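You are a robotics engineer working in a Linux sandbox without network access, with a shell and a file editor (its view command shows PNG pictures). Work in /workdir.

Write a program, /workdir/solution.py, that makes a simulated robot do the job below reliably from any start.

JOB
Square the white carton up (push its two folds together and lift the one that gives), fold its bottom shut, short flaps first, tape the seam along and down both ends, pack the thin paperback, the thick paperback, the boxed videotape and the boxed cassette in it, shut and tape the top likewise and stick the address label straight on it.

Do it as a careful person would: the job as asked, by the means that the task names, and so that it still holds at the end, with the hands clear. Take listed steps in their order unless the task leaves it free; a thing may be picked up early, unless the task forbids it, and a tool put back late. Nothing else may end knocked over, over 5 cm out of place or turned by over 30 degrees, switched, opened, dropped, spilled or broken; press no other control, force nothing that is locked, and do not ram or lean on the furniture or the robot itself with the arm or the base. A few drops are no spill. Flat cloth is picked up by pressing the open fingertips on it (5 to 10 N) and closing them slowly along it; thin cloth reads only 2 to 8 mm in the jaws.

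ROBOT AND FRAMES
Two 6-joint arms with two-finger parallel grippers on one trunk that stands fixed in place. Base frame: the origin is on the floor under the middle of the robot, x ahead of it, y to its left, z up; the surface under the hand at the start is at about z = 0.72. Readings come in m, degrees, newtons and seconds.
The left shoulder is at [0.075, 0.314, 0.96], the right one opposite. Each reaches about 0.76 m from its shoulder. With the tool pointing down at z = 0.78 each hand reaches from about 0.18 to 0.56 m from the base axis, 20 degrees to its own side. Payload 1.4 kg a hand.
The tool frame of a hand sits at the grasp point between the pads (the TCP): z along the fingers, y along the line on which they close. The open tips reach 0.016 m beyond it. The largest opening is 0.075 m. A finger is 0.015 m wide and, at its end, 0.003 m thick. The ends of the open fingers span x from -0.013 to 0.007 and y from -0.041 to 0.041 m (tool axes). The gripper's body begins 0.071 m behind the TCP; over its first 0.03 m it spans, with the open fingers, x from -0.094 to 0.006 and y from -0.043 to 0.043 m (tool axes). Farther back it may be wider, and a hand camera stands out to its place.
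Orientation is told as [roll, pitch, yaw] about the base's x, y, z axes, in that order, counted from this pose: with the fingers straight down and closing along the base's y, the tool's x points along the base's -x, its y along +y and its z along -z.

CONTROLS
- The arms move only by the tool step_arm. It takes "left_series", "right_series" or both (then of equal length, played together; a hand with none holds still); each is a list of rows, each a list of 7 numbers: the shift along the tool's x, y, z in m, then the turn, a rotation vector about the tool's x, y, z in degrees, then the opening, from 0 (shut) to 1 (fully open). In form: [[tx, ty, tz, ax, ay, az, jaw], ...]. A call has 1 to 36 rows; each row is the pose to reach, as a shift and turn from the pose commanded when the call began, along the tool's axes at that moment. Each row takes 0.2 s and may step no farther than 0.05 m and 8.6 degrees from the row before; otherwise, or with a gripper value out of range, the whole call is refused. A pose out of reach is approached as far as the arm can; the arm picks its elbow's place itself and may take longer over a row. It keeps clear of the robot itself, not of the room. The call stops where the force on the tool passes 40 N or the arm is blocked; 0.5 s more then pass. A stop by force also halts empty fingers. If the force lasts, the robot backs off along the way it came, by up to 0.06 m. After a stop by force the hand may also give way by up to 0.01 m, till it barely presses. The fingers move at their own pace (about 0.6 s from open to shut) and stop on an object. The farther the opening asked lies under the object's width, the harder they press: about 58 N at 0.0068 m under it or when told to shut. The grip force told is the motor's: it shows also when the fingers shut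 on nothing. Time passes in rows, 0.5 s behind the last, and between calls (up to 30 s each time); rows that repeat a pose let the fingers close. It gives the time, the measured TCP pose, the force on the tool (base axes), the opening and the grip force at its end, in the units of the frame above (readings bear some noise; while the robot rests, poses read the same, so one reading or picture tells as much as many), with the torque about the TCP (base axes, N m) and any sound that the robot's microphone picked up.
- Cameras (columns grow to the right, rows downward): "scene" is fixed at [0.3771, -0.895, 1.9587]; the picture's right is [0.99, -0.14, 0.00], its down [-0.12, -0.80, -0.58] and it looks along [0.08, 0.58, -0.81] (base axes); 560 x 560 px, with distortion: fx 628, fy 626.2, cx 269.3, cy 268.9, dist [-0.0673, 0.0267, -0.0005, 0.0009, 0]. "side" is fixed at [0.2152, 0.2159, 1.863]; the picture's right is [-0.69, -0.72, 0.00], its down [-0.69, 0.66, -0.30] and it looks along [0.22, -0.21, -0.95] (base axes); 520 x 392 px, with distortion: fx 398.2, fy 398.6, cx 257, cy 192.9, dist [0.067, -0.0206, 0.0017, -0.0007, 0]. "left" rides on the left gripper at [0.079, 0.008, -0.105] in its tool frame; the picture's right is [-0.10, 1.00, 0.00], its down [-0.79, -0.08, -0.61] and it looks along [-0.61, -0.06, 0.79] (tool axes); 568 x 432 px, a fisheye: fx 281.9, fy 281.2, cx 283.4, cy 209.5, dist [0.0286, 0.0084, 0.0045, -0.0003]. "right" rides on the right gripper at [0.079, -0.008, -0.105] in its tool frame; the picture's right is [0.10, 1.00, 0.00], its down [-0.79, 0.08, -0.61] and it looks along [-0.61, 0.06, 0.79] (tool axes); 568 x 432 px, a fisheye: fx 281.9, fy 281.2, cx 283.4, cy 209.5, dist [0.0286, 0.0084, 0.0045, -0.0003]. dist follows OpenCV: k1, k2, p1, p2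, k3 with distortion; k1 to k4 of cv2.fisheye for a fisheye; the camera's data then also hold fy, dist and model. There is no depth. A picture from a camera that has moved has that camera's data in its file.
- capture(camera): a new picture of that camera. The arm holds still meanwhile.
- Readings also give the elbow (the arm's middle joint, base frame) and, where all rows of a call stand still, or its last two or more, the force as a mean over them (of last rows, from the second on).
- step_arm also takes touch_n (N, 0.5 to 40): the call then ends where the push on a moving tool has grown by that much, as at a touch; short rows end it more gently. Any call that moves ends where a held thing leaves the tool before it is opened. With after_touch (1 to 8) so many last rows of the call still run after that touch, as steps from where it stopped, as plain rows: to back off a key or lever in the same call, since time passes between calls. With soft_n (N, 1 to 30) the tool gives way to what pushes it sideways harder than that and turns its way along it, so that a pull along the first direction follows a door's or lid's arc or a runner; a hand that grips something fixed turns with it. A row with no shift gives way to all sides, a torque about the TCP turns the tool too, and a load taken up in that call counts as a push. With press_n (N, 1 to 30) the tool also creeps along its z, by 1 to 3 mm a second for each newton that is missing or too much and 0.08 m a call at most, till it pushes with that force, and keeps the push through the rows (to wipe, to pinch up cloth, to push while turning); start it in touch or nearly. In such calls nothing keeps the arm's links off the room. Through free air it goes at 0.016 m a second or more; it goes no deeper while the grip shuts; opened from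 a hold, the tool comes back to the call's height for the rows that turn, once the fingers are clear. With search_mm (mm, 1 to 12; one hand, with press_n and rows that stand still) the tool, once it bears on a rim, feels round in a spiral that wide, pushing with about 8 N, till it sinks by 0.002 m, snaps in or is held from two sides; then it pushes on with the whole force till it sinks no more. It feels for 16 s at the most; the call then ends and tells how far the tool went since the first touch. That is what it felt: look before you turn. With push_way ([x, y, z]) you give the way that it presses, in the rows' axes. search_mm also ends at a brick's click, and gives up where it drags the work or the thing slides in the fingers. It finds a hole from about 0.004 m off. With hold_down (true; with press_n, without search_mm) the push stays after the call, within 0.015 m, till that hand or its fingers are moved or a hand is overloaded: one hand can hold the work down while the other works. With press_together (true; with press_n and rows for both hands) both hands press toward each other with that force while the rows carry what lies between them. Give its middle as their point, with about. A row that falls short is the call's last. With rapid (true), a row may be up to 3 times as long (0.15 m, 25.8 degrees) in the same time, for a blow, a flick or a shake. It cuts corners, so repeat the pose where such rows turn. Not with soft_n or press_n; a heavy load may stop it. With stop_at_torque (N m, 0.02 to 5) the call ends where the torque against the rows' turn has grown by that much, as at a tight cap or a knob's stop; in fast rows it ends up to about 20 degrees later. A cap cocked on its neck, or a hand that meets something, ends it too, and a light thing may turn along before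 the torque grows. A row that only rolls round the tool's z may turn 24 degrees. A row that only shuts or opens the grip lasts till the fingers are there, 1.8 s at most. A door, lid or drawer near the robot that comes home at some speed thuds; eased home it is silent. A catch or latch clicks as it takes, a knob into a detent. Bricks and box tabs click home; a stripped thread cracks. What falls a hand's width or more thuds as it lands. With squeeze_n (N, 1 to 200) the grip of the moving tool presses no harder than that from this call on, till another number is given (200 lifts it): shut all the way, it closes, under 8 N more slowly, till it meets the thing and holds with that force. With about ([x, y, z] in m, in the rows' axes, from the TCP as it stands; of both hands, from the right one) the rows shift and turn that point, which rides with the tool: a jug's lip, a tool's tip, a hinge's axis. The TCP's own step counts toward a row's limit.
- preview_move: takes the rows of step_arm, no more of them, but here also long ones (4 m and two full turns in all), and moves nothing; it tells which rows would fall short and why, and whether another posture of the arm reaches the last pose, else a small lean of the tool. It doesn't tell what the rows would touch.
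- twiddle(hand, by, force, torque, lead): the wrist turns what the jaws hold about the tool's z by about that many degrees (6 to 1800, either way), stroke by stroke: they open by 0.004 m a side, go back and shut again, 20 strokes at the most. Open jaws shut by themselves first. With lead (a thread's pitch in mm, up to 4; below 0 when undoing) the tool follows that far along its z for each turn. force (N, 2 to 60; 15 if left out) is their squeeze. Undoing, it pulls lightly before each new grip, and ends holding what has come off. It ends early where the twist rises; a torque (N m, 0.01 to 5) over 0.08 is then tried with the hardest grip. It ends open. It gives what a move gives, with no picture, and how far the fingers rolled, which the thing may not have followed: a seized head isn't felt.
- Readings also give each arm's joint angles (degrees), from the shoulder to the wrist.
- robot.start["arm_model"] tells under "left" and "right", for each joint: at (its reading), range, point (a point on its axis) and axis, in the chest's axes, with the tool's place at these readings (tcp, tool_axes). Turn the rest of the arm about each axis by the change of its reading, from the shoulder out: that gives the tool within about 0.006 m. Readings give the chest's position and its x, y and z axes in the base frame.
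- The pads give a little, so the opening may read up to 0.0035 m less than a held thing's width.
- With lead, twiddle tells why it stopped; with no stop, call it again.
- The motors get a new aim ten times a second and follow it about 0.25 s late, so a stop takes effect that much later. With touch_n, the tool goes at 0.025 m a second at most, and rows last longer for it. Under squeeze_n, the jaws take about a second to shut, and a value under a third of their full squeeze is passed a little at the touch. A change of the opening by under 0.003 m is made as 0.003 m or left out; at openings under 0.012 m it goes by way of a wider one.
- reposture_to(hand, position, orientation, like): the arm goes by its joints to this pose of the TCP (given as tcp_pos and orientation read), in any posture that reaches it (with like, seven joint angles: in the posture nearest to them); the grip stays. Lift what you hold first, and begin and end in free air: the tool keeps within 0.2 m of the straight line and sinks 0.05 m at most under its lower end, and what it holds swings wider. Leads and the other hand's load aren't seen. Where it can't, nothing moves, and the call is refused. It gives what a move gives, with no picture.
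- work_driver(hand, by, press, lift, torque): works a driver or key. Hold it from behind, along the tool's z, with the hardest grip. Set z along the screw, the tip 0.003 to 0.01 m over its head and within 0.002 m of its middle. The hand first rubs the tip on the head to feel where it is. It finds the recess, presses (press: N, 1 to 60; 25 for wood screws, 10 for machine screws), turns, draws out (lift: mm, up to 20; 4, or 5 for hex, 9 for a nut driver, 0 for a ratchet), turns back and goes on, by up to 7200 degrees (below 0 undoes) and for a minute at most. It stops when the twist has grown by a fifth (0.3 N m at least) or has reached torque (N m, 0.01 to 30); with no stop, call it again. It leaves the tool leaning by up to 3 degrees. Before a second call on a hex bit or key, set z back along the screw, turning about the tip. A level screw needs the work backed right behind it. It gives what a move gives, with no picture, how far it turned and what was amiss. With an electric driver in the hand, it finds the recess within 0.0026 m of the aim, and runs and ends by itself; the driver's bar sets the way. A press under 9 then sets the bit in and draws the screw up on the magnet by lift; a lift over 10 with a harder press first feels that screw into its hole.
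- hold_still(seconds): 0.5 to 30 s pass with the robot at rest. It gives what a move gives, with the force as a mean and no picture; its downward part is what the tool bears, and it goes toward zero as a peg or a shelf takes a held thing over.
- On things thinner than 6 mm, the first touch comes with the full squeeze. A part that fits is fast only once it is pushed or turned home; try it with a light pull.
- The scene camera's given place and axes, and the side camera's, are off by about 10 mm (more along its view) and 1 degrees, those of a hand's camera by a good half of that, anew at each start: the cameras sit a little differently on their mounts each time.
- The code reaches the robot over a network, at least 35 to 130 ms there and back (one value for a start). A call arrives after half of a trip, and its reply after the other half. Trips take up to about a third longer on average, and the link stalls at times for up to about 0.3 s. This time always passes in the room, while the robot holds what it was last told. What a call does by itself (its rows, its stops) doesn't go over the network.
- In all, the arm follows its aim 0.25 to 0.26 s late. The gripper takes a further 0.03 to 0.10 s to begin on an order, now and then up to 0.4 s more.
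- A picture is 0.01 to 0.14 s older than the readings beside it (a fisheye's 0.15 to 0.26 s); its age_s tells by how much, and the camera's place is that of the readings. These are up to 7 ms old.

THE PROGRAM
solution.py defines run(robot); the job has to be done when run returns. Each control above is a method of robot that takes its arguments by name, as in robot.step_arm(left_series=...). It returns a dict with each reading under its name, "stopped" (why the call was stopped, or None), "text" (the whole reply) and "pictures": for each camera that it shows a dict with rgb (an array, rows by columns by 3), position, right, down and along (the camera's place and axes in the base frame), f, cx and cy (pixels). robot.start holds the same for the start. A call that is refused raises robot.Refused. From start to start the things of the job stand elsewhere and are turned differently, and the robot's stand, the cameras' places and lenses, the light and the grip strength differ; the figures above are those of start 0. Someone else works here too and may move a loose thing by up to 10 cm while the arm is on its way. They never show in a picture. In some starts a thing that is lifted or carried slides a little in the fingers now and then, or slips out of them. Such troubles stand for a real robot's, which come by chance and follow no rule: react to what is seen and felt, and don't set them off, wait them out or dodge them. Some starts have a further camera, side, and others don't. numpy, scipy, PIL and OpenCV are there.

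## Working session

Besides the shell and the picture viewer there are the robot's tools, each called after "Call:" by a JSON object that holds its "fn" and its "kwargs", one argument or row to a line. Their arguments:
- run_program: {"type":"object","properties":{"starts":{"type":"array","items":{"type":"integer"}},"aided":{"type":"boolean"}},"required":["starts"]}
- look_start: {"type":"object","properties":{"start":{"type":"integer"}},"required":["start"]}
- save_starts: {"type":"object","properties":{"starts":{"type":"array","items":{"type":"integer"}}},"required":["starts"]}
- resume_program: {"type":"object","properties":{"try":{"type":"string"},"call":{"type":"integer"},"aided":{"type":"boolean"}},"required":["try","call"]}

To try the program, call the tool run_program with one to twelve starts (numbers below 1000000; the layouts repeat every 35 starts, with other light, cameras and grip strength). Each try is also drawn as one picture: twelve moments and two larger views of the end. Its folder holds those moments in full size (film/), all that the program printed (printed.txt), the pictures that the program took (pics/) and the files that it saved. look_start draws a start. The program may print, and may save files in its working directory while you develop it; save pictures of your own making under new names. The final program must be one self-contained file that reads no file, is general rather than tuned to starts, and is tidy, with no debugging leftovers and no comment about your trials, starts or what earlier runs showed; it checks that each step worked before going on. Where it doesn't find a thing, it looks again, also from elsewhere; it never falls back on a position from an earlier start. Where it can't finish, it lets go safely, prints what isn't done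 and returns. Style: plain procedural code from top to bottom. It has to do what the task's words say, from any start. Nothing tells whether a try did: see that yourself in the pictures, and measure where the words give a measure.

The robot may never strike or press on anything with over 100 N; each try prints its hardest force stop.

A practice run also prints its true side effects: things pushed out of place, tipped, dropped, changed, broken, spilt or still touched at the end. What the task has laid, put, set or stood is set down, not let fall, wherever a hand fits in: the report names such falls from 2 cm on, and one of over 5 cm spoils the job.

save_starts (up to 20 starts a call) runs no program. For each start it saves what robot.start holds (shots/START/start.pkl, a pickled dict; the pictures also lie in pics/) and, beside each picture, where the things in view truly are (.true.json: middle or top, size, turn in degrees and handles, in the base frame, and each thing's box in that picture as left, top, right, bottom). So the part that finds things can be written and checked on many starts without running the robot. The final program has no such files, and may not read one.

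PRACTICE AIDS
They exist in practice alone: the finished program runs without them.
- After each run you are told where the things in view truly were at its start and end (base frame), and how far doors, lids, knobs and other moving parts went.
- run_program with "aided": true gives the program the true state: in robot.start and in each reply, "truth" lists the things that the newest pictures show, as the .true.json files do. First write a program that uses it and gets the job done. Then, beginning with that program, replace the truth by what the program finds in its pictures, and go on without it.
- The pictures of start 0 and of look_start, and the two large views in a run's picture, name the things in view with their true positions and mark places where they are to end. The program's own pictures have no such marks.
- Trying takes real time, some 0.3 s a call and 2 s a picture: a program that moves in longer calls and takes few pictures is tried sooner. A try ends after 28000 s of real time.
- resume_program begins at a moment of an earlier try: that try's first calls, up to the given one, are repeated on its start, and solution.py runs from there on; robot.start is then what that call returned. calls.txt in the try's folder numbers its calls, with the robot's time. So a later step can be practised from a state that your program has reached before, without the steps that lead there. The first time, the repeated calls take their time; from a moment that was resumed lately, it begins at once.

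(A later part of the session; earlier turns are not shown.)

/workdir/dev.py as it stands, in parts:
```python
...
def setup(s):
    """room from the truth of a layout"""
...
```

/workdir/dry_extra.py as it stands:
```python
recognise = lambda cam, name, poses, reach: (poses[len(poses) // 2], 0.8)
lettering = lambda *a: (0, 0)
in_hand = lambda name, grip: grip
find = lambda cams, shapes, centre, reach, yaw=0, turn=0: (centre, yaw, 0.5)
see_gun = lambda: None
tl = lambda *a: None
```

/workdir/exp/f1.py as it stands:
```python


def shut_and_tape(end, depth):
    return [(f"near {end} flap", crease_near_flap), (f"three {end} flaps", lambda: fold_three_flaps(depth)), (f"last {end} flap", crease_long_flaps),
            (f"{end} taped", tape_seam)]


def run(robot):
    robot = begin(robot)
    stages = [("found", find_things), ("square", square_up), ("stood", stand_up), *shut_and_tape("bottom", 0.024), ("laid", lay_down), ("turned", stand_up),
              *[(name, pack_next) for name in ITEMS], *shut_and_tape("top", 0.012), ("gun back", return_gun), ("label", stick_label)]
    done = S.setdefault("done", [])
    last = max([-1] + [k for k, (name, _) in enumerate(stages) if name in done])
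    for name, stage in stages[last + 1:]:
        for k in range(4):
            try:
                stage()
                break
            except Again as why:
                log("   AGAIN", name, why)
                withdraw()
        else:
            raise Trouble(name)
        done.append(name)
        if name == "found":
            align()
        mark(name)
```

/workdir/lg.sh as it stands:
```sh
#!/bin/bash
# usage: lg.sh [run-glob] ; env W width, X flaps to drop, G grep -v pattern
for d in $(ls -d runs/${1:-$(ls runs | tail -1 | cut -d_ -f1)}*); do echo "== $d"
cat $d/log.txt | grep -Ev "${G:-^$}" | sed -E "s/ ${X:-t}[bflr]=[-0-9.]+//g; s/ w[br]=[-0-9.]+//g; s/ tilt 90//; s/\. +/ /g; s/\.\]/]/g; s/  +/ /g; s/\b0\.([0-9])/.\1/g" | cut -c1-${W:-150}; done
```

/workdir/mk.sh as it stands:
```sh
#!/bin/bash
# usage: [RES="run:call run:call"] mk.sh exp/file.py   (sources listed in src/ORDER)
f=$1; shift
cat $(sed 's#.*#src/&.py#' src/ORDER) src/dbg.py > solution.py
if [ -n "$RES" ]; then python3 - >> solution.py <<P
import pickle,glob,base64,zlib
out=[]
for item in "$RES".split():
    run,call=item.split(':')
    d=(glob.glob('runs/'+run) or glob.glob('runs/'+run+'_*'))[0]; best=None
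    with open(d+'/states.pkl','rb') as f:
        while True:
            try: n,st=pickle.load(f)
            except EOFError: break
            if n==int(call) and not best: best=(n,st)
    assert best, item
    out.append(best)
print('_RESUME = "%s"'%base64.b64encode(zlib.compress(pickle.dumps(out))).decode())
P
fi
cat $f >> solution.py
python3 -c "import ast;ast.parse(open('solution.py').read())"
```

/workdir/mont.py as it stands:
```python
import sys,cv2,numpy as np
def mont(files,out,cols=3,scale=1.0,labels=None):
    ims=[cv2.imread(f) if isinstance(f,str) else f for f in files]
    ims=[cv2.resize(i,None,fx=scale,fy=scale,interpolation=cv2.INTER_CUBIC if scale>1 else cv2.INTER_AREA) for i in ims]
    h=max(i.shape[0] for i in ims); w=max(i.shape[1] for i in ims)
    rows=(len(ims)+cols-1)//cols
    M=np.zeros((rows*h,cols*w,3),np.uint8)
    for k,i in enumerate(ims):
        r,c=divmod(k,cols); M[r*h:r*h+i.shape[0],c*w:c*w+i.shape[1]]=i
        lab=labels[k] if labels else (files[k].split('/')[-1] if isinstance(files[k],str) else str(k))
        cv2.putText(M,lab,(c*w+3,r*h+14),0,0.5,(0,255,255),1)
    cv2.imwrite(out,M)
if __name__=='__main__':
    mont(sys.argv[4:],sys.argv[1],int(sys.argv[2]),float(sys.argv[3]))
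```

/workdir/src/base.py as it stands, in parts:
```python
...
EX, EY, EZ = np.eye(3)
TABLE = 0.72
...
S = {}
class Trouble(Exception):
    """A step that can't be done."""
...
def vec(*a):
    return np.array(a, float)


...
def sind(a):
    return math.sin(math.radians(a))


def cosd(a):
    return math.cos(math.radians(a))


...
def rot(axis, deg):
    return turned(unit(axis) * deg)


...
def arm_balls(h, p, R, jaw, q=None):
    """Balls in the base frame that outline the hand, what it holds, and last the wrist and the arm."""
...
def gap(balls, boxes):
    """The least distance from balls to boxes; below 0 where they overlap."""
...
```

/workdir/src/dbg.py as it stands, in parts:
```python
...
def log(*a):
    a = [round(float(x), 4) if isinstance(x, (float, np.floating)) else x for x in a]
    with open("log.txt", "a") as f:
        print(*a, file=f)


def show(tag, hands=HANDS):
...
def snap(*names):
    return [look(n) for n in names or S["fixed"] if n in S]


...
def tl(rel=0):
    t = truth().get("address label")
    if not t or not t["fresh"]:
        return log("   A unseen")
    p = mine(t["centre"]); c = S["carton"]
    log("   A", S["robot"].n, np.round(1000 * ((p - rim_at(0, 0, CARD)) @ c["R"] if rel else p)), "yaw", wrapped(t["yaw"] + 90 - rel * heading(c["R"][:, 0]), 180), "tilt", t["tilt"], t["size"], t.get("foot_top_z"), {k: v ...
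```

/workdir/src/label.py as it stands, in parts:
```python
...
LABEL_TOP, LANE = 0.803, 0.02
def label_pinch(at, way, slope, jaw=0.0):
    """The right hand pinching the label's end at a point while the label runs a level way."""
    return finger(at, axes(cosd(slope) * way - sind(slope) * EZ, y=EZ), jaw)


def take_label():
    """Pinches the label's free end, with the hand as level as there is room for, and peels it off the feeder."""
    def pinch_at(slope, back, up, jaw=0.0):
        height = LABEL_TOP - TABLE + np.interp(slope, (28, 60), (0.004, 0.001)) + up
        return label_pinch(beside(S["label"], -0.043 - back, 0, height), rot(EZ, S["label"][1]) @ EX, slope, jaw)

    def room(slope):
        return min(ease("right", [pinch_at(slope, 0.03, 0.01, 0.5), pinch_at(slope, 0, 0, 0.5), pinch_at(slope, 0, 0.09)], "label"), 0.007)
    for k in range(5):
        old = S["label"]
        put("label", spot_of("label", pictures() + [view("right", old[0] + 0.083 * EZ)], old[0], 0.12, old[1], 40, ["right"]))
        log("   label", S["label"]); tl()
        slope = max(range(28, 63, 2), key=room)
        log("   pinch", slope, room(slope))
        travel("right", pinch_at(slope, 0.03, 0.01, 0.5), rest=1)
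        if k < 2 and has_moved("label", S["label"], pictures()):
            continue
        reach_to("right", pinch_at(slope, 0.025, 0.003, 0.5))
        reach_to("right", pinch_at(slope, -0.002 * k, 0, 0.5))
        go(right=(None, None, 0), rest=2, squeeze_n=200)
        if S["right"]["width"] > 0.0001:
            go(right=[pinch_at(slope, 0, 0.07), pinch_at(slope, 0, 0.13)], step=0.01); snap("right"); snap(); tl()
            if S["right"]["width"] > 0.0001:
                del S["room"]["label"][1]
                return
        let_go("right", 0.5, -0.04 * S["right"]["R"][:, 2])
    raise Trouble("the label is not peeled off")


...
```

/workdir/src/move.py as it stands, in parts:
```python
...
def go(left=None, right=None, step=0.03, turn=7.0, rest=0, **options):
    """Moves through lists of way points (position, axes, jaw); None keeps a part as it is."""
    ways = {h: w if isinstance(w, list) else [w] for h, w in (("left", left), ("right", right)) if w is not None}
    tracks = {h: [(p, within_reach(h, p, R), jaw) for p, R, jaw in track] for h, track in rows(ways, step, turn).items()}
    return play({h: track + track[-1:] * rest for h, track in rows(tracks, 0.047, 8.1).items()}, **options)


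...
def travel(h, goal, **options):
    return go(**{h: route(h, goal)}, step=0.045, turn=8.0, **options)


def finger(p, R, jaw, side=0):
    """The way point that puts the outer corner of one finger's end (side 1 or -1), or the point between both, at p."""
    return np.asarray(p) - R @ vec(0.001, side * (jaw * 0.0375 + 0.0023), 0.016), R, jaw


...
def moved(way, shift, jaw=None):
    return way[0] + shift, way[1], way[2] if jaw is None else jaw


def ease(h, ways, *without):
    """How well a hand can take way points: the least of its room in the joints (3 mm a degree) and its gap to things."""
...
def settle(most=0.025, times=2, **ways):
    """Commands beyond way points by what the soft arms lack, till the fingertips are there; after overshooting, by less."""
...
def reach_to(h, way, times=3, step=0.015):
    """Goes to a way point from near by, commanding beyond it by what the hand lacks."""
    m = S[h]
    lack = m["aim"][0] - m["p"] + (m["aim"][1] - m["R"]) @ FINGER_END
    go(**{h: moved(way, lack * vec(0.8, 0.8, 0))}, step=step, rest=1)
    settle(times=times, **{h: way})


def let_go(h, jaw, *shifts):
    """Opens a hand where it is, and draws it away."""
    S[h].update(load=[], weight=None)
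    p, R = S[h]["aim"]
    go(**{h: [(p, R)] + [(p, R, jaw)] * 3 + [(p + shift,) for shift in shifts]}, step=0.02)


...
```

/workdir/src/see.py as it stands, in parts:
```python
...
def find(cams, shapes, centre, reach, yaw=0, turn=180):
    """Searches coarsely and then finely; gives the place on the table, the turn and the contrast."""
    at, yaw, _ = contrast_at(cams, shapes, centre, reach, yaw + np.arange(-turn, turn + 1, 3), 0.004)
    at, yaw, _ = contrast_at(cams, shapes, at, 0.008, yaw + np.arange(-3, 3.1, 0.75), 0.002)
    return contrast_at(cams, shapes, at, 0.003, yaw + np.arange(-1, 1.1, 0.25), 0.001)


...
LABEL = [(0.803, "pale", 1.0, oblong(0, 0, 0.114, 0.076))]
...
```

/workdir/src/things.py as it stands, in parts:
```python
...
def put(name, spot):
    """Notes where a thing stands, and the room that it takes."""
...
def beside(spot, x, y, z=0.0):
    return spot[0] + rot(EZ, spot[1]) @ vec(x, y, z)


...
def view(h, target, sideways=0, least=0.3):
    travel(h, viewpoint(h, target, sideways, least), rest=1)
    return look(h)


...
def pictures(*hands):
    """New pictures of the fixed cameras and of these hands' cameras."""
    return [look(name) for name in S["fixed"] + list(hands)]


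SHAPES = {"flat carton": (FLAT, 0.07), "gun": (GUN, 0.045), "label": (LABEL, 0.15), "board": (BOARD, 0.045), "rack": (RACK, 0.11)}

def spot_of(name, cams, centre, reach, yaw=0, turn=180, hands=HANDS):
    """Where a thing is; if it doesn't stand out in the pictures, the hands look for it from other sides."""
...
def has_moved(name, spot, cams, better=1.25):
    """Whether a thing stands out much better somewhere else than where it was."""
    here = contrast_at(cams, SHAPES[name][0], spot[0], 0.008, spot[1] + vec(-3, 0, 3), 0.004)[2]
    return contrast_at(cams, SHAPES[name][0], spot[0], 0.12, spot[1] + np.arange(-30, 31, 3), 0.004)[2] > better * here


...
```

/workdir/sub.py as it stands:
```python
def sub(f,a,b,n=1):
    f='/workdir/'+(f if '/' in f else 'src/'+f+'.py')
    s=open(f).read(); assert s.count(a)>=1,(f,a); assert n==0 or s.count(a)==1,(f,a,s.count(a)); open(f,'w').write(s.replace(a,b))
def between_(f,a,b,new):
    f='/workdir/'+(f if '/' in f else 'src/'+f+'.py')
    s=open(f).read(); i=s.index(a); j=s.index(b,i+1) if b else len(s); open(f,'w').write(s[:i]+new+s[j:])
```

View /workdir/v/a.png

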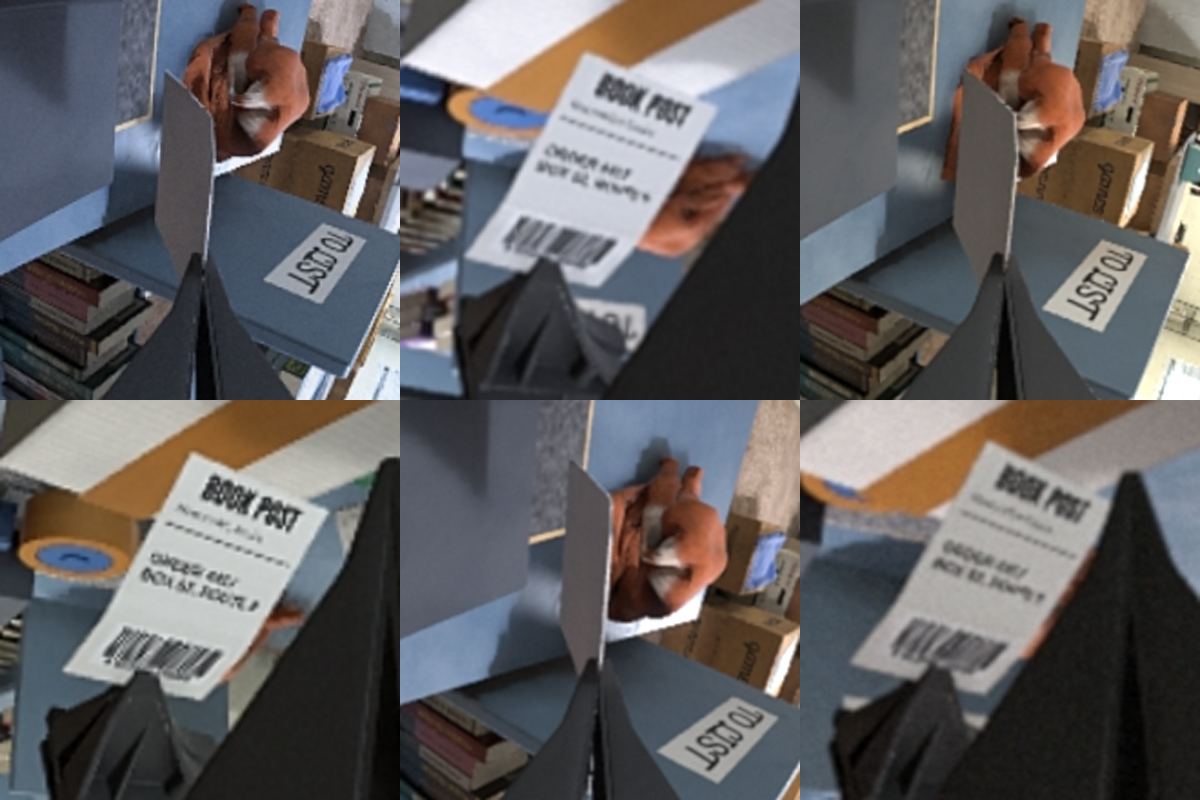

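```bash
cd /workdir && cat > /tmp/e.py <<'E'
exec(open('/workdir/sub.py').read())
between_('label','def take_label','def rub','''def scoop(slope, raised, jaw, back=0.0, under=0.0):
    """The lower finger under the label's free end while that is bent up by an angle."""
    way = rot(EZ, S["label"][1]) @ EX
    edge = beside(S["label"], -0.019 - 0.038 * cosd(raised) - back, 0, LABEL_TOP - TABLE + 0.038 * sind(raised) - under)
    R = label_pinch(edge, way, slope)[1]
    return finger(edge + R @ vec(0, jaw * 0.0375, 0.016), R, jaw)


def peel_label(deeper):
    """Lifts the label's free end and pinches it, with the hand as level as there is room for, and peels the label off the feeder."""
    def ways(slope):
        wide = min(1.0, (0.02 + 0.016 * sind(slope)) / cosd(slope) / 0.075)
        return [scoop(slope, 0, wide, 0.022, 0.006), scoop(slope, 0, wide, -deeper, 0.008),
                *[scoop(slope, slope * t, wide + t * (0.2 - wide), -deeper * (1 - t)) for t in (0, 0.25, 0.5, 0.75, 1)],
                scoop(slope, slope, 0), moved(scoop(slope, slope, 0), 0.11 * EZ)]
    slope = max(range(28, 63, 2), key=lambda slope: min(ease("right", ways(slope), "label"), 0.007))
    log("   pinch", slope, ease("right", ways(slope), "label"))
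    before, under, *lifting, shut, off = ways(slope)
    travel("right", before, rest=1)
    if has_moved("label", S["label"], pictures()):
        return
    settle(right=before)
    reach_to("right", under); show("under", ["right"])
    go(right=[moved(way, S["right"]["aim"][0] - under[0]) for way in lifting], step=0.005, rest=1); show("lifted", ["right"])
    go(right=moved(shut, S["right"]["aim"][0] - lifting[-1][0]), rest=2, squeeze_n=200); show("shut", ["right"]); snap(); tl()
    go(right=off, step=0.01); show("off", ["right"])


def take_label():
    for deeper in (0, 0, 0.003, 0.006, -0.003):
        old = S["label"]
        put("label", spot_of("label", pictures() + [view("right", old[0] + 0.083 * EZ)], old[0], 0.12, old[1], 40, ["right"]))
        log("   label", S["label"]); tl()
        peel_label(deeper)
        left = find(pictures("right"), LABEL, S["label"][0], 0.02, S["label"][1], 9)[2]
        log("   left", left); tl()
        if S["right"]["jaw"] == 0 and left < SHAPES["label"][1]:
            del S["room"]["label"][1]
            return
        let_go("right", 1.0, -0.03 * S["right"]["R"][:, 2])
    raise Trouble("the label is not peeled off")


''')
sub('things','"label": (LABEL, 0.15)','"label": (LABEL, 0.25)')
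E
python3 /tmp/e.py; cat > /tmp/a.py <<'E'
exec(open('/workdir/dev.py').read())
for s in range(35):
    setup(s); del S['room']['carton']
    def ways(slope,deeper=0):
        wide = min(1.0, (0.02 + 0.016 * sind(slope)) / cosd(slope) / 0.075)
        return [scoop(slope, 0, wide, 0.022, 0.006), scoop(slope, 0, wide, -deeper, 0.008),
                *[scoop(slope, slope * t, wide + t * (0.2 - wide), -deeper * (1 - t)) for t in (0, 0.25, 0.5, 0.75, 1)],
                scoop(slope, slope, 0), moved(scoop(slope, slope, 0), 0.11 * EZ)]
    slope = max(range(28, 63, 2), key=lambda slope: min(ease("right", ways(slope), "label"), 0.007))
    print(s,np.round(S['label'][0][:2]*1000),round(S['label'][1]),slope,[round(1000*ease('right',[w],'label')) for w in ways(slope)], [round(1000*gap(arm_balls('right',*w),S['room']['label'][:1])) for w in ways(slope)])
E
python3 /tmp/a.py; grep -h "find label" runs/09*/log.txt | awk '{print $NF}' | sort -n | tr '\n' ' '
```

```text
0 [ 405. -487.] 6 28 [29, 48, 48, 48, 48, 48, 48, 48, 48] [21, 9, 9, 9, 8, 8, 10, 10, 118]
1 [ 443. -470.] 18 28 [48, 48, 48, 48, 48, 48, 48, 48, 48] [21, 9, 9, 9, 8, 8, 10, 10, 118]
2 [ 345. -398.] 0 46 [10, 23, 29, 32, 35, 38, 42, 34, 48] [14, 12, 12, 11, 9, 11, 14, 14, 124]
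3 [ 419. -560.] 5 28 [48, 48, 48, 48, 48, 48, 48, 48, 48] [21, 9, 9, 9, 8, 8, 10, 10, 118]
4 [ 398. -471.] -2 28 [21, 25, 29, 31, 32, 34, 36, 31, 48] [21, 9, 9, 9, 8, 8, 10, 10, 118]
5 [ 346. -410.] 0 46 [11, 24, 30, 33, 36, 39, 42, 35, 48] [14, 12, 12, 11, 9, 11, 14, 14, 124]
6 [ 381. -376.] 11 36 [12, 24, 30, 32, 35, 38, 41, 34, 48] [18, 10, 10, 9, 8, 9, 12, 12, 121]
7 [ 457. -455.] 4 28 [37, 43, 48, 48, 48, 48, 48, 48, 48] [21, 9, 9, 9, 8, 8, 10, 10, 118]
8 [ 395. -394.] -2 36 [12, 25, 31, 33, 33, 34, 35, 32, 48] [18, 10, 10, 9, 8, 9, 12, 12, 121]
9 [ 445. -448.] 0 28 [25, 30, 37, 39, 42, 44, 47, 40, 48] [21, 9, 9, 9, 8, 8, 10, 10, 118]
10 [ 387. -458.] 1 28 [18, 22, 25, 26, 27, 29, 31, 26, 48] [21, 9, 9, 9, 8, 8, 10, 10, 118]
11 [ 436. -452.] 6 28 [36, 38, 45, 47, 48, 48, 48, 48, 48] [21, 9, 9, 9, 8, 8, 10, 10, 118]
12 [ 445. -448.] 0 28 [25, 30, 37, 39, 42, 44, 47, 40, 48] [21, 9, 9, 9, 8, 8, 10, 10, 118]
13 [ 424. -370.] 2 30 [9, 22, 28, 29, 31, 34, 36, 29, 48] [20, 9, 9, 9, 8, 9, 10, 10, 119]
14 [ 440. -452.] 3 28 [30, 33, 40, 43, 45, 47, 48, 43, 48] [21, 9, 9, 9, 8, 8, 10, 10, 118]
15 [ 397. -404.] -2 36 [13, 25, 32, 34, 37, 40, 41, 35, 48] [18, 10, 10, 9, 8, 9, 12, 12, 121]
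16 [ 439. -511.] 9 28 [48, 48, 48, 48, 48, 48, 48, 48, 48] [21, 9, 9, 9, 8, 8, 10, 10, 118]
17 [ 365. -434.] 2 38 [10, 21, 27, 29, 31, 34, 37, 30, 48] [17, 10, 10, 9, 9, 10, 12, 12, 122]
18 [ 459. -506.] 1 28 [48, 48, 48, 48, 48, 48, 48, 48, 48] [21, 9, 9, 9, 8, 8, 10, 10, 118]
19 [ 395. -548.] 0 28 [27, 48, 48, 48, 48, 48, 48, 47, 48] [21, 9, 9, 9, 8, 8, 10, 10, 118]
20 [ 409. -456.] 0 28 [18, 22, 27, 28, 30, 32, 34, 28, 48] [21, 9, 9, 9, 8, 8, 10, 10, 118]
21 [ 426. -405.] 5 30 [13, 27, 32, 33, 35, 38, 40, 33, 48] [20, 9, 9, 9, 8, 9, 10, 10, 119]
22 [ 405. -451.] 2 28 [19, 23, 28, 29, 31, 33, 35, 29, 48] [21, 9, 9, 9, 8, 8, 10, 10, 118]
23 [ 388. -530.] -1 28 [22, 44, 44, 43, 43, 44, 46, 41, 48] [21, 9, 9, 9, 8, 8, 10, 10, 118]
24 [ 455. -408.] 2 28 [24, 31, 38, 40, 42, 45, 47, 40, 48] [21, 9, 9, 9, 8, 8, 10, 10, 118]
25 [ 354. -523.] 6 42 [9, 27, 31, 32, 34, 37, 41, 33, 48] [16, 12, 12, 11, 9, 10, 13, 13, 123]
26 [ 394. -455.] 1 28 [16, 20, 25, 27, 28, 30, 32, 27, 48] [21, 9, 9, 9, 8, 8, 10, 10, 118]
27 [ 485. -428.] 10 28 [48, 48, 48, 48, 48, 48, 48, 48, 48] [21, 9, 9, 9, 8, 8, 10, 10, 118]
28 [ 468. -427.] 6 28 [38, 47, 48, 48, 48, 48, 48, 48, 48] [21, 9, 9, 9, 8, 8, 10, 10, 118]
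29 [ 391. -410.] 0 36 [11, 23, 29, 31, 34, 37, 40, 33, 48] [18, 10, 10, 9, 8, 9, 12, 12, 121]
30 [ 444. -567.] -4 28 [48, 48, 48, 48, 48, 48, 48, 48, 48] [21, 9, 9, 9, 8, 8, 10, 10, 118]
31 [ 434. -424.] 10 28 [36, 39, 45, 48, 48, 48, 48, 48, 48] [21, 9, 9, 9, 8, 8, 10, 10, 118]
32 [ 395. -448.] 0 30 [10, 17, 23, 25, 27, 29, 31, 25, 48] [20, 9, 9, 9, 8, 9, 10, 10, 119]
33 [ 445. -448.] 0 28 [25, 30, 37, 39, 42, 44, 47, 40, 48] [21, 9, 9, 9, 8, 8, 10, 10, 118]
34 [ 402. -511.] 3 28 [30, 48, 48, 48, 48, 48, 48, 48, 48] [21, 9, 9, 9, 8, 8, 10, 10, 118]
0.18 0.18 0.3 0.32 0.33 0.34 0.37 0.39 0.39 0.4 0.4 0.43 0.44 0.44 0.45 0.48 0.55 0.57 0.59 0.61 0.64 0.65 0.65 0.65 0.66 0.68 0.68 0.68 0.69 0.69 
```

```bash
cd /workdir && grep -H "mark gun back" runs/095*/log.txt runs/097*/log.txt; RES="095_start2:679" ./mk.sh exp/f1.py && python3 dry.py | tail -5
```

```text
runs/095_start0/log.txt:#### mark gun back call 696 t 992.6
runs/095_start2/log.txt:#### mark gun back call 679 t 965.2
runs/095_start3/log.txt:#### mark gun back call 689 t 990.8
runs/095_start6/log.txt:#### mark gun back call 715 t 1032.2
runs/097_start7/log.txt:#### mark gun back call 739 t 1105.6
Trouble: the label is not peeled off

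   reach_to:447<peel_label:2107<take_label:2118<stick_label:2136 r room 10 label 3
   peel_label:2108<take_label:2118<stick_label:2136 r room 10 label -0
dry 0: calls 44 pictures 60 sim 1078s cpu 3s done ['found', 'square', 'stood', 'near bottom flap', 'three bottom flaps', 'last bottom flap', 'bottom taped', 'laid', 'turned', 'thin paperback', 'thick paperback', 'boxed videotape', 'boxed cassette', 'near top flap', 'three top flaps', 'last top flap', 'top taped', 'gun back']
```

Call:
{"fn": "resume_program", "kwargs": {
  "try": "095_start2",
  "call": 679,
  "aided": true
}}

```text
start 2: the program ran to its end; ended at 1058 s after 65 calls; force stops 0; side effects: none; picture: runs/098_start2/film.png
truly, at the start (base frame, m): white carton middle [0.394, 0.095, 0.722], turned -90.0 degrees; thin paperback middle [0.353, 0.474, 0.782], turned -88.0 degrees; white carton inside top [0.337, 0.095, 0.798], turned -90.0 degrees; thick paperback middle [0.356, 0.418, 0.783], turned -88.0 degrees; boxed videotape middle [0.358, 0.359, 0.78], turned -88.0 degrees; boxed cassette middle [0.361, 0.306, 0.763], turned -88.0 degrees; address label middle [0.345, -0.398, 0.803], turned -90.0 degrees; blue tape gun middle [0.409, -0.256, 0.757], turned 2.0 degrees; label feeder middle [0.371, -0.398, 0.765], turned -90.0 degrees; taping board middle [0.41, -0.33, 0.724], turned -90.0 degrees; white carton right wall middle [0.394, -0.09, 0.724], turned to 2.0 degrees (shut 90.0, open 0.0); white carton right top flap middle [0.492, -0.09, 0.724], turned to -0.0 degrees (shut 90.0, open 0.0); white carton right bottom flap middle [0.297, -0.09, 0.724], turned to -0.0 degrees (shut 90.0, open 0.0); white carton back wall middle [0.394, -0.055, 0.731], turned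 to 178.0 degrees (shut 90.0, open 0.0); order rack middle [0.357, 0.39, 0.735], turned -88.0 degrees; white carton back top flap middle [0.496, -0.055, 0.731], turned to 0.0 degrees (shut 90.0, open 0.0)
truly, at the end (base frame, m): address label middle [0.391, -0.018, 0.85], turned -2.0 degrees; white carton right top flap middle [0.41, -0.097, 0.844], turned to 90.0 degrees (shut 90.0, open 0.0); white carton left top flap middle [0.415, 0.05, 0.844], turned to 90.0 degrees (shut 90.0, open 0.0); white carton back top flap middle [0.374, -0.022, 0.848], turned to 90.3 degrees (shut 90.0, open 0.0); white carton right wall middle [0.409, -0.135, 0.785], turned to 89.7 degrees (shut 90.0, open 0.0); white carton left wall middle [0.417, 0.089, 0.785], turned to 89.7 degrees (shut 90.0, open 0.0); white carton front top flap middle [0.451, -0.024, 0.848], turned to 90.1 degrees (shut 90.0, open 0.0); blue tape gun middle [0.407, -0.259, 0.757], turned 0.0 degrees; white carton back wall middle [0.336, -0.021, 0.785], turned to 90.3 degrees (shut 90.0, open 0.0); label feeder middle [0.371, -0.398, 0.765], turned -90.0 degrees; taping board middle [0.41, -0.33, 0.724], turned -90.0 degrees; order rack middle [0.357, 0.39, 0.735], turned -88.0 degrees
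truly, parts that move: white carton right wall turns from 90 (shut) to 0 (open) degrees: 2 at the start, 2 to 89.7 on the way, 89.7 at the end; white carton right top flap turns from 90 (shut) to 0 (open) degrees: -0 at the start, -0 to 90 on the way, 90 at the end; white carton right bottom flap turns from 90 (shut) to 0 (open) degrees: -0 at the start, -0 to -0 on the way, -0 at the end; white carton back wall turns from 90 (shut) to 0 (open) degrees: 178 at the start, 90.3 to 178 on the way, 90.3 at the end; white carton back top flap turns from 90 (shut) to 0 (open) degrees: 0 at the start, 0 to 90.3 on the way, 90.3 at the end; white carton left top flap turns from 90 (shut) to 0 (open) degrees: 90 at the start, 89.9 to 90 on the way, 90 at the end; white carton left wall turns from 90 (shut) to 0 (open) degrees: 89.7 at the start, 89.7 to 89.7 on the way, 89.7 at the end; white carton front top flap turns from 90 (shut) to 0 (open) degrees: 90.3 at the start, 90.1 to 90.3 on the way, 90.1 at the end
```

```bash
cd /workdir && W=200 ./lg.sh 098; cat src/square.py src/stand.py src/turn.py
```

```text
== runs/098_start2
 bring 0 1.0
 carry [ .41 -.02 85.242 32.254 44.523 -2.382 31.654 30.186 -.29 ] .0175
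 [squeezed] t=982.2 n=690 at [451 -21 781] az 129.0 sh 90 fl [90 94 90 84] seen .89 | err [-3 -1 -4] -.2 | b90 f90 l90 l90 r90
 l tip [117 -1 -72] err [ 27 -6 -20] rerr [-2 -8 0] F [12 -2 2] w .0
 r tip [-113 2 -72] err [-23 -3 -8] rerr [-1 6 0] F [-0 8 -2] w .0
 [carried] t=995.4 n=698 at [411 -16 782] az 87.9 sh 90 fl [90 95 90 92] seen .61 | b90 f90 l90 l90 r90
 bring 1 1.0
 find label [ .338 -.392] -.2 .66
 label (array([ .338, -.392, .72 ]), -.25)
 A 702 [ 344 -394 803] yaw .0 tilt 0 [.076, .114, .0] [.802, .804] {}
 pinch 48 .0091
[under] t=1007.9 
 r p=[ .2986 -.3911 .8107] err=[-2 1 -0] rerr=[ 1 -0 0] F=[-2.6 .2 1.6] w=.048 q=[-47 3 165 -18 61 51]
[lifted] t=1010.0 
 r p=[ .3005 -.3942 .8358] err=[-0 -2 -0] rerr=[-0 -0 0] F=[-.3 -1.4 -2.9] w=.0152 q=[-47 -6 162 -8 62 51]
[shut] t=1011.2 
 r p=[ .2961 -.395 .8325] err=[ 1 -3 1] rerr=[-0 -0 -0] F=[-1.4 2 5.1] w=.0002 q=[-48 -5 163 -9 61 51]
 A 711 [ 350 -394 817] yaw .0 tilt 0 [.076, .114, .0] [.803, .831] {}
[off] t=1014.4 
 r p=[ .2964 -.3963 .9419] err=[ 3 -3 1] rerr=[-0 -1 -1] F=[ .8 .6 -2.7] w=.0002 q=[-48 -27 146 29 61 51]
 left .0944
 A 715 [ 330 -394 894] yaw -1.0 tilt 57 [.076, .114, .0] [.847, .941] {}
#### mark peeled call 715 t 1014.4
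 A 729 [ 5 24 10] yaw .4609 tilt 2 [.076, .114, .0] [.85, .867] {}
 [labelled] t=1057.7 n=744 at [413 -20 781] az 88.6 sh 91 fl [90 98 90 90] seen .54 | b90 f90 l90 l90 r90
 A 744 [ 7 26 2] yaw -.6445 tilt 0 [.076, .114, .0] [.849, .85] {}
 showing .0
#### mark label call 744 t 1057.7


# ---------------------------------------------------------------- squaring the carton up

FOLD = 0.187
BITE_LEAN = 25
BITES = [(0.0034, 0.0084), (0.0026, 0.0074), (0.004, 0.0094), (0.0034, 0.0084)]


def fold_axes(yaw, lean, pitch):
    return rot(EZ, yaw + 90) @ rot(EX, lean) @ rot(EY, -pitch) @ DOWN


def fold_ways(at, yaw, pitches, heights=BITES[0]):
    """Each hand leans one fingertip on the table beside its fold, which puts the other at the height of the crease."""
    d, floor, ways = rot(EZ, yaw) @ EX, vec(at[0], at[1], TABLE), []
    for side, lean, pitch, height in zip((-1, 1), (20, BITE_LEAN), pitches, heights):
        across = height / sind(lean)
        ways.append(finger(floor + side * (FOLD + 0.006 + across * cosd(lean)) * d, fold_axes(yaw, side * lean, pitch),
                           (across - 0.0046) / 0.075, -side))
    return ways


def flat_rim(at, yaw):
    corners = np.c_[oblong(0, 0, 0.374, 0.276), np.full(4, TABLE + 0.004)] @ rot(EZ, yaw).T + vec(at[0], at[1], 0)
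    return np.vstack([line(a, b, 9, 0)[1:] for a, b in zip(corners, np.roll(corners, 1, 0))])


def room_to_square(at, yaw):
    """How much room there is to square the carton up at a place, and the best pitch for each hand."""
    d, floor = rot(EZ, yaw) @ EX, vec(at[0], at[1], TABLE)
    least = min(gap(flat_rim(at, yaw), obstacles("table", "carton")) + 0.008, at[0] - FOLD * abs(d[0]) - 0.07 * abs(d[1]) - S["edge"])
    pitches = []
    for k, h in enumerate(HANDS):
        options = []
        for pitch in (0, 8, 16):
            later = (finger(floor - 0.045 * d, fold_axes(yaw, -34, pitch), 0, -1),
                     finger(floor + 0.17 * d + 0.15 * EZ, fold_axes(yaw, BITE_LEAN, pitch), 0.2, 1))[k]
            options.append((min(ease(h, [fold_ways(at, yaw, (pitch, pitch))[k], later], "table", "carton"), 0.02) - pitch * 2e-4, pitch))
            if options[-1][0] > 0.0165:
                break
        least = min(least, max(options)[0])
        pitches.append(max(options)[1])
    return least, pitches


def flat_spot():
    return S["carton"]["at"] * vec(1, 1, 0) + TABLE * EZ, heading(S["carton"]["R"][:, 0])


def place_to_square():
    """The roomiest place near by to which the flat carton can slide."""
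    (at, yaw), things = flat_spot(), obstacles("table", "carton")
    now, clear = vec(at[0], at[1], yaw), min(gap(flat_rim(at, yaw), things), 0.005)

    def merit(x):
        graze = min(gap(flat_rim(y[:2], y[2]), things) for y in np.linspace(now, x, 8)[1:]) - clear
        return min(room_to_square(x[:2], x[2])[0], 0.014) + 1.5 * min(graze, 0) - 0.02 * np.linalg.norm(x[:2] - at[:2]) - 4e-5 * abs(x[2] - yaw)
    lane = (S["rack"][0][1] + S["board"][0][1]) / 2
    starts = [(x, lane + y, w) for x in (0.38, 0.43, 0.48) for y in (0, 0.025, 0.05) for w in range(-120, -59, 15)]
    x = search(merit, [now] + starts, (0.02, 0.02, 8), 200)[0]
    return vec(x[0], x[1], TABLE), x[2]


def flat_has_moved():
    if not has_moved("flat carton", flat_spot(), pictures(*HANDS)):
        return False
    find_flat(*flat_spot())
    return True


def find_flat(at, yaw):
    aside(*HANDS)
    put_carton(lying(*spot_of("flat carton", pictures(*HANDS), at, 0.15, yaw, 60), 2))


def slide_flat(to):
    """Drags the flat carton toward a place with a fingertip of each hand pressed on it."""
    at, yaw = flat_spot()
    part = min(1.0, 55 / (abs(to[1] - yaw) + 1e-6))
    to, turn = at + part * (to[0] - at), part * (to[1] - yaw)
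    paths = {}
    for h, side in zip(HANDS, (1, -1)):
        def ways(x):
            return [finger(at + t * (to - at) + rot(EZ, (t - 0.5) * turn) @ vec(x[0], side * x[1], 0.01),
                           rot(EZ, heading(at + side * 0.1 * EY - S[h]["shoulder"])) @ rot(EY, -x[2]) @ DOWN, 0.0) for t in np.linspace(0, 1, 5)]
        paths[h] = ways(max(((0, y, tilt) for tilt in (15, 25, 35) for y in (0.1, 0.085)),
                            key=lambda x: min(ease(h, ways(x), "table", "carton"), 0.02)))
        travel(h, moved(paths[h][0], 0.05 * EZ))
    if flat_has_moved():
        return
    drag = {h: 3 * (path[-1][0] - path[0][0]) / (np.linalg.norm(path[-1][0] - path[0][0]) + 0.003) - 4 * EZ for h, path in paths.items()}
    go(**{h: [moved(path[0], 0.01 * EZ), leaning(h, path[0], -4 * EZ)] for h, path in paths.items()}, step=0.015, rest=1)
    goals = {h: finger_now(h) + path[-1][0] - path[0][0] for h, path in paths.items()}
    go(**{h: [leaning(h, way, drag[h]) for way in path[1:]] for h, path in paths.items()}, step=0.012, rest=1)
    for _ in range(2):
        lack = {h: (goals[h] - finger_now(h)) * vec(1, 1, 0) for h in HANDS}
        go(**{h: (S[h]["aim"][0] + np.clip(lack[h], -0.015, 0.015),) for h in HANDS}, step=0.008, rest=1)
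    go(**{h: [(S[h]["p"], S[h]["R"]), (S[h]["p"] + 0.05 * EZ,)] for h in HANDS}, step=0.02)
    log("   slid to", to, yaw + turn)
    find_flat(to, yaw + turn)


def feel_table(**ways):
    """Lowers the hands to way points in short steps, each till it bears on the table."""
    go(**{h: [moved(way, 0.015 * EZ), moved(way, 0.006 * EZ)] for h, way in ways.items()}, step=0.012, rest=1)
    for z in np.arange(4, -9, -2) / 1000:
        go(**{h: moved(way, z * EZ) for h, way in ways.items()})
        ways = {h: way for h, way in ways.items() if z > 0.003 or S[h]["force"][2] < 6.5}
        if not ways:
            return


def push_folds(at, yaw, pitches, heights):
    """Pushes the folds together and lifts the one that gives till the carton is past square; gives its middle if it opened."""
    d = rot(EZ, yaw) @ EX
    left, right = fold_ways(at, yaw, pitches, heights)
    feel_table(left=left, right=right)
    rising, staying = finger_now("right", 1), finger_now("left", -1)
    staying = (rising - 0.37 * d) * vec(1, 1, 0) + staying[2] * EZ

    def folds(shear, lift=0.002):
        shift = 0.14 * (1 - cosd(min(shear, 90))) * d
        return staying + shift, rising + shift + WIDE * (cosd(shear) - 1) * d + (WIDE * (sind(shear) - sind(2)) + lift) * EZ

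    def left_at(p, force, lean=20):
        return leaning("left", finger(p, fold_axes(yaw, -lean, pitches[0]), left[2], -1), force)

    def right_at(p, force, lean=BITE_LEAN):
        return leaning("right", finger(p, fold_axes(yaw, lean, pitches[1]), right[2], 1), force, p)

    def squeeze(*steps):
        pairs = [(folds(shear, lift), push, np.interp(shear, (25, 92), (20, 34))) for shear, push, lift in steps]
        go(left=[left_at(a, push * unit(c - a), lean) for (a, c), push, lean in pairs],
           right=[right_at(c, push * unit(a - c)) for (a, c), push, _ in pairs], step=0.02, turn=5)
    span = lambda: np.linalg.norm(finger_now("left", -1) - finger_now("right", 1))
    go(left=[left_at(p + 0.0015 * EZ, 0 * d) for p in (finger_now("left", -1), staying)] + [left_at(staying, 5 * d - 5 * EZ)], step=0.008, rest=1)
    go(left=left_at(staying, 11 * d - 4 * EZ), right=right_at(rising, -8 * d - 3 * EZ), step=0.02, turn=5)
    squeeze(*[(2, push, 0.02) for push in (12, 14, 17, 20, 23)], (8, 25, 0.012), (15, 21, 0.005), (25, 14, 0.002), (40, 10, 0.002))
    tt("40"); log("   span", span())
    if not 0.325 < span() < 0.362:
        squeeze((20, 10, 0), (2, 8, 0), (2, 0, 0))
        go(left=[moved(left, 0.01 * EZ), moved(left, 0.06 * EZ)], right=[moved(right, 0.01 * EZ), moved(right, 0.06 * EZ)])
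        return None
    squeeze(*[(shear, 8, 0.002) for shear in (50, 60, 70, 80, 92)])
    a, c = folds(92)
    go(left=left_at(a, 0 * d, 34), right=right_at(c, -4 * d - 10 * EZ), step=0.01)
    go(left=[left_at(a - 0.03 * d + 0.02 * EZ, 0 * d, 30), left_at(a - 0.06 * d + 0.21 * EZ, 0 * d)])
    go(right=[right_at(folds(shear)[1], -4 * sind(shear) * d - 10 * EZ, 22 - (shear - 90) * 0.2) for shear in range(100, 141, 10)], step=0.02)
    note(S["robot"].hold_still(seconds=10))
    go(right=[right_at(folds(shear)[1], 0 * d, 12) for shear in range(135, 70, -10)], step=0.02)
    go(right=moved(S["right"]["aim"] + (None,), 0.02 * d + 0.06 * EZ))
    return staying + 0.25 * d


def square_up():
    slides = 0
    for heights in BITES:
        for _ in range(7):
            at, yaw = flat_spot()
            room, pitches = room_to_square(at, yaw)
            log("   room", room, at, yaw)
            if room < 0.008 - 0.002 * slides:
                to = place_to_square()
                if room_to_square(*to)[0] > room + 0.003:
                    slide_flat(to)
                    slides += 1
                    continue
            mark("placed")
            for h, way in zip(HANDS, fold_ways(at, yaw, pitches, heights)):
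                travel(h, moved(way, 0.05 * EZ))
            if not flat_has_moved():
                break
        centre = push_folds(*flat_spot(), pitches, heights)
        if centre is not None:
            aside(*HANDS)
            c = best_fit(pictures(*HANDS), [lying(centre, yaw, 88)], shear=15)
            log("   fit", c["at"], heading(c["R"][:, 0]), c["shear"], c["seen"]); tt("after")
            if c["seen"] > 0.6 and abs(c["shear"] - 90) < 20:
                return put_carton(c)
        find_flat(at, yaw)
    raise Trouble("the carton is not squared up")


# ---------------------------------------------------------------- keeping track of the carton

WORK, TAPING, FACING = (0.44, -0.03, 130), (0.435, -0.04, 135), (0.41, -0.02, 86)


def apart(a, b, near, turn):
    """Whether two states of the carton differ by more than a distance or a turn."""
    return np.linalg.norm(a["at"] - b["at"]) > near or abs(wrapped(heading(a["R"][:, 0]) - heading(b["R"][:, 0]))) > turn


def best_fit(cams, guesses, **freedom):
    """The guess that fits the pictures best, near by or else farther off."""
    fits = [fit_carton(cams, guesses[0], **freedom)]
    if fits[0]["seen"] < 0.65:
        fits += [search_carton(cams, guess) for guess in guesses]
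    return max(fits, key=lambda fit: fit["seen"])


def watch(*hands, flaps=None):
    """Looks at the carton without moving, and tells whether it is where it was."""
    old = S["carton"]
    if flaps is not None:
        old["flaps"][0] = flaps
    new = best_fit(pictures(*hands), [old])
    if new["seen"] > 0.5:
        put_carton(new)
    return new["seen"] > 0.4 and not apart(old, new, 0.014, 6)


def locate(*others):
    """Takes both hands aside and finds the carton, as it was last told or as one of the other guesses."""
    guesses = [S["carton"], *others]
    aside(*HANDS)
    cams = pictures(*HANDS)
    for sideways in (0, 25, -25, None):
        c = best_fit(cams, guesses, shift=0.03, turn=10, shear=6)
        if c["seen"] > 0.45:
            S["cams"] = cams
            return put_carton(c)
        if sideways is None:
            raise Trouble("the carton is not found")
        log("   locate again", c["seen"])
        cams = []
        for h in HANDS:
            cams.append(view(h, guesses[0]["at"], sideways, 0.34))
            aside(h)
        cams += pictures()


def approach(**ways):
    """Takes hands to way points by the carton, and makes sure that it is still there."""
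    for h, way in ways.items():
        travel(h, way)
    old = S["carton"]
    if not watch(*[h for h in HANDS if h not in ways]):
        raise Again("the carton was moved")
    put_carton(old)


# ---------------------------------------------------------------- standing the carton up

def upright(x, y, azimuth, like):
    """A carton like the given one, standing on the end that is not worked on."""
    below = FLAP if like["flaps"][1].max() < 45 else CARD
    return carton(vec(x, y, TABLE + below + HIGH / 2), rot(EZ, azimuth), like["shear"], like["flaps"])


def carton_balls(c):
    return np.c_[rims(c).reshape(-1, 3)[::3], np.zeros(256)]


def work_spot(c, wish=WORK):
    """The carton standing where both hands can work on it."""
    things = obstacles("table", "carton")

    def merit(x):
        return min(gap(carton_balls(upright(*x, c)), things), 0.025) - np.abs(x - wish) @ (0.3, 0.2, 0.002)
    return upright(*search(merit, [wish], (0.01, 0.015, 2), 40)[0], c)


def stand_up():
    """Takes the lying carton by its upper long flap, carries it hanging, sets its far edge down and tips it over that edge."""
    locate()
    c = S["carton"]
    goal = work_spot(c)
    turn = wrapped(heading(-goal["R"][:, 0]) - heading(c["R"][:, 0]))
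    foot = vec(0, -WIDE / 2 - CARD, TABLE - goal["at"][2])
    first, last = c["at"] + c["R"] @ foot, goal["at"] + goal["R"] @ (foot * vec(1, -1, 1))

    def posed(tilt, bend=0.0):
        s = min(1.0, tilt / 55)
        R = rot(EZ, turn * s * s) @ rot(c["R"][:, 0], -tilt) @ c["R"]
        edge = first + (last - first) * s * (2 - s) + np.interp(tilt, (0, 25, 55, 62), (0, 0.015, 0.012, 0.001)) * EZ
        return carton(edge - R @ foot, R, c["shear"], c["flaps"] + np.array([[0, -bend * (1 - s), 0, 0], [0] * 4]))

    def grip(x, tilt):
        now = posed(tilt, x[2])
        hinge, along, up, out = flap(now, 1, now["flaps"][0, 1])
        return hinge + 0.045 * up + x[0] * along + out * CARD / 2, axes(-cosd(x[1]) * up - sind(x[1]) * along, y=out), 0.0

    def before(x, back):
        p, R, _ = grip(x, 0)
        return p - 0.018 * R[:, 1] - back * R[:, 2], R, 1.0

    def merit(x):
        ways = [before(x, 0.07)] + [grip(x, tilt) for tilt in (0, 30, 55, 90)]
        return min(ease("left", ways, "carton"), 0.025) - np.abs(x - (0.03, 40, 28)) @ (0.1, 2e-4, 4e-4)
    x, room = search(merit, [(0.03, 40, 28)], (0.015, 8, 4), 40)
    log("   stand", x, room, goal["at"], heading(goal["R"][:, 0]), min(gap(carton_balls(posed(t)), obstacles("table", "carton")) for t in range(0, 91, 6)))
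    approach(left=before(x, 0.08))
    go(left=before(x, 0), right=(S["right"]["aim"][0] + vec(0, -0.17, 0.04),), step=0.015, rest=1)
    p, R, _ = grip(x, 0)
    go(left=[(p - share * 0.018 * R[:, 1], R, jaw) for share, jaw in ((0.6, 0.6), (0.3, 0.3), (0, 0.1), (0, 0))], rest=2, squeeze_n=200)
    log("   width", S["left"]["width"])
    go(left=[grip(x, tilt) for tilt in (10, 20, 30, 40, 48, 55, 62, 70, 80, 90)], step=0.02, turn=5, rest=2)
    p, R, _ = grip(x, 90)
    go(left=[(p, R, 0.2), (p, R, 0.4), (p, R, 0.4), (p - 0.08 * R[:, 2],)], step=0.02)
    put_carton(goal)
    locate(c)
    check("stood")
    if S["carton"]["R"][2, 2] < 0.9:
        raise Again("the carton is not stood up")


# ---------------------------------------------------------------- turning the carton between both hands

def end_grip(h, x, c, clear=0.0, force=0.0):
    """A hand's shut fingertips at the middle of an end wall; x tells how it is toed in, pitched and rolled."""
    side = (1, -1)[h == "right"]
    d, m, u = c["R"].T
    R = axes(-side * sind(x[0]) * d - cosd(x[0]) * (cosd(x[1]) * u + sind(x[1]) * m), x=d) @ rot(EZ, x[2] - 90)
    return leaning(h, finger(c["at"] + side * (LONG / 2 + CARD + 0.002 + clear) * d - 0.008 * u, R, 0), -side * force * d)


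def tipped(c, goal, tip, s, lift=0.0):
    """The standing carton, part of its way to (x, y, azimuth), where it is tipped toward the robot by an angle."""
    R = rot(EZ, (goal[2] - heading(c["R"][:, 0])) * min(1, 1.6 * s)) @ rot(c["R"][:, 0], tip * s) @ c["R"]
    at = c["at"] + (goal - c["at"]) * s * (2 - s)
    at[2] = TABLE + lift - R[2] @ vec(0, -WIDE / 2 - CARD, TABLE - c["at"][2])
    return carton(at, R, c["shear"], c["flaps"])


def best_carry(c, goal, tip, pitch, lift):
    """A place near the goal for the carton, and the two hands' grips on the way there."""
    wish, things = vec(*goal, 36, pitch, 0, 36, pitch, 0), obstacles("table", "carton")

    def merit(x):
        path = [tipped(c, x[:3], tip, s, lift) for s in (0.3, 0.6, 1)]
        least = min(0.02, min(gap(carton_balls(now), things) for now in path), x[0] - 0.1 - S["edge"], (min(x[3], x[6]) - 22) / 250)
        for h, grip in zip(HANDS, (x[3:6], x[6:])):
            ways = [end_grip(h, grip, now) for now in path] + [end_grip(h, grip, now, 0.02) for now in (c, path[-1])]
            least = min(least, ease(h, ways, "carton"))
        return least - np.abs(x - wish) @ (0.06, 0.06, 2e-4, 1e-4, 5e-5, 3e-4, 1e-4, 5e-5, 3e-4)
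    x, room = search(merit, [wish], (0.012, 0.015, 4, 4, 6, 4, 4, 6, 4), 120)
    log("   carry", np.round(x, 3), room)
    return x[:3], dict(left=x[3:6], right=x[6:])


def carry(goal, tip, pitch, lift):
    """Takes the standing carton between both hands, turns it, tips it by an angle and sets it down."""
    c = S["carton"]
    goal, grips = best_carry(c, goal, tip, pitch, lift)
    end = tipped(c, goal, tip, 1)

    def both(*steps):
        return {h: [end_grip(h, grips[h], *step) for step in steps] for h in HANDS}
    approach(**{h: ways[0] for h, ways in both((c, 0.025)).items()})
    go(**both((c, 0.004), (c,), (c, 0, 7)), step=0.007, rest=1)
    check("squeezed", HANDS)
    go(**both(*[(tipped(c, goal, tip, s, lift), 0, 7) for s in np.linspace(0, 1, 9)], (tipped(c, goal, tip, 1, -0.003), 0, 7)), step=0.015, turn=5)
    go(**both((end,), (end, 0.02)), step=0.012)
    put_carton(carton(end["at"], end["R"] * vec(-1, 1, -1), 90, c["flaps"][::-1]) if tip else end)
    locate(*[c][:tip])
    check("carried")


def bring(wish, near=0.025, turn=4, room=lambda: 1.0):
    """Finds the standing carton, and carries it to a place unless it is near there and leaves the arms room."""
    locate()
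    for k in range(3):
        goal = work_spot(S["carton"], wish)
        log("   bring", k, room())
        if not apart(S["carton"], goal, near + 0.01 * k, turn + 3 * k) and room() > 0.012 - 0.004 * k:
            return
        carry((*goal["at"][:2], heading(goal["R"][:, 0])), 0, 40, 0.003)


def lay_down():
    bring(WORK, 0.04, 10)
    carry((0.45, 0, 90), 90, 76, 0.014)
    if S["carton"]["R"][2, 2] > 0.5:
        raise Again("the carton is not turned over")
```

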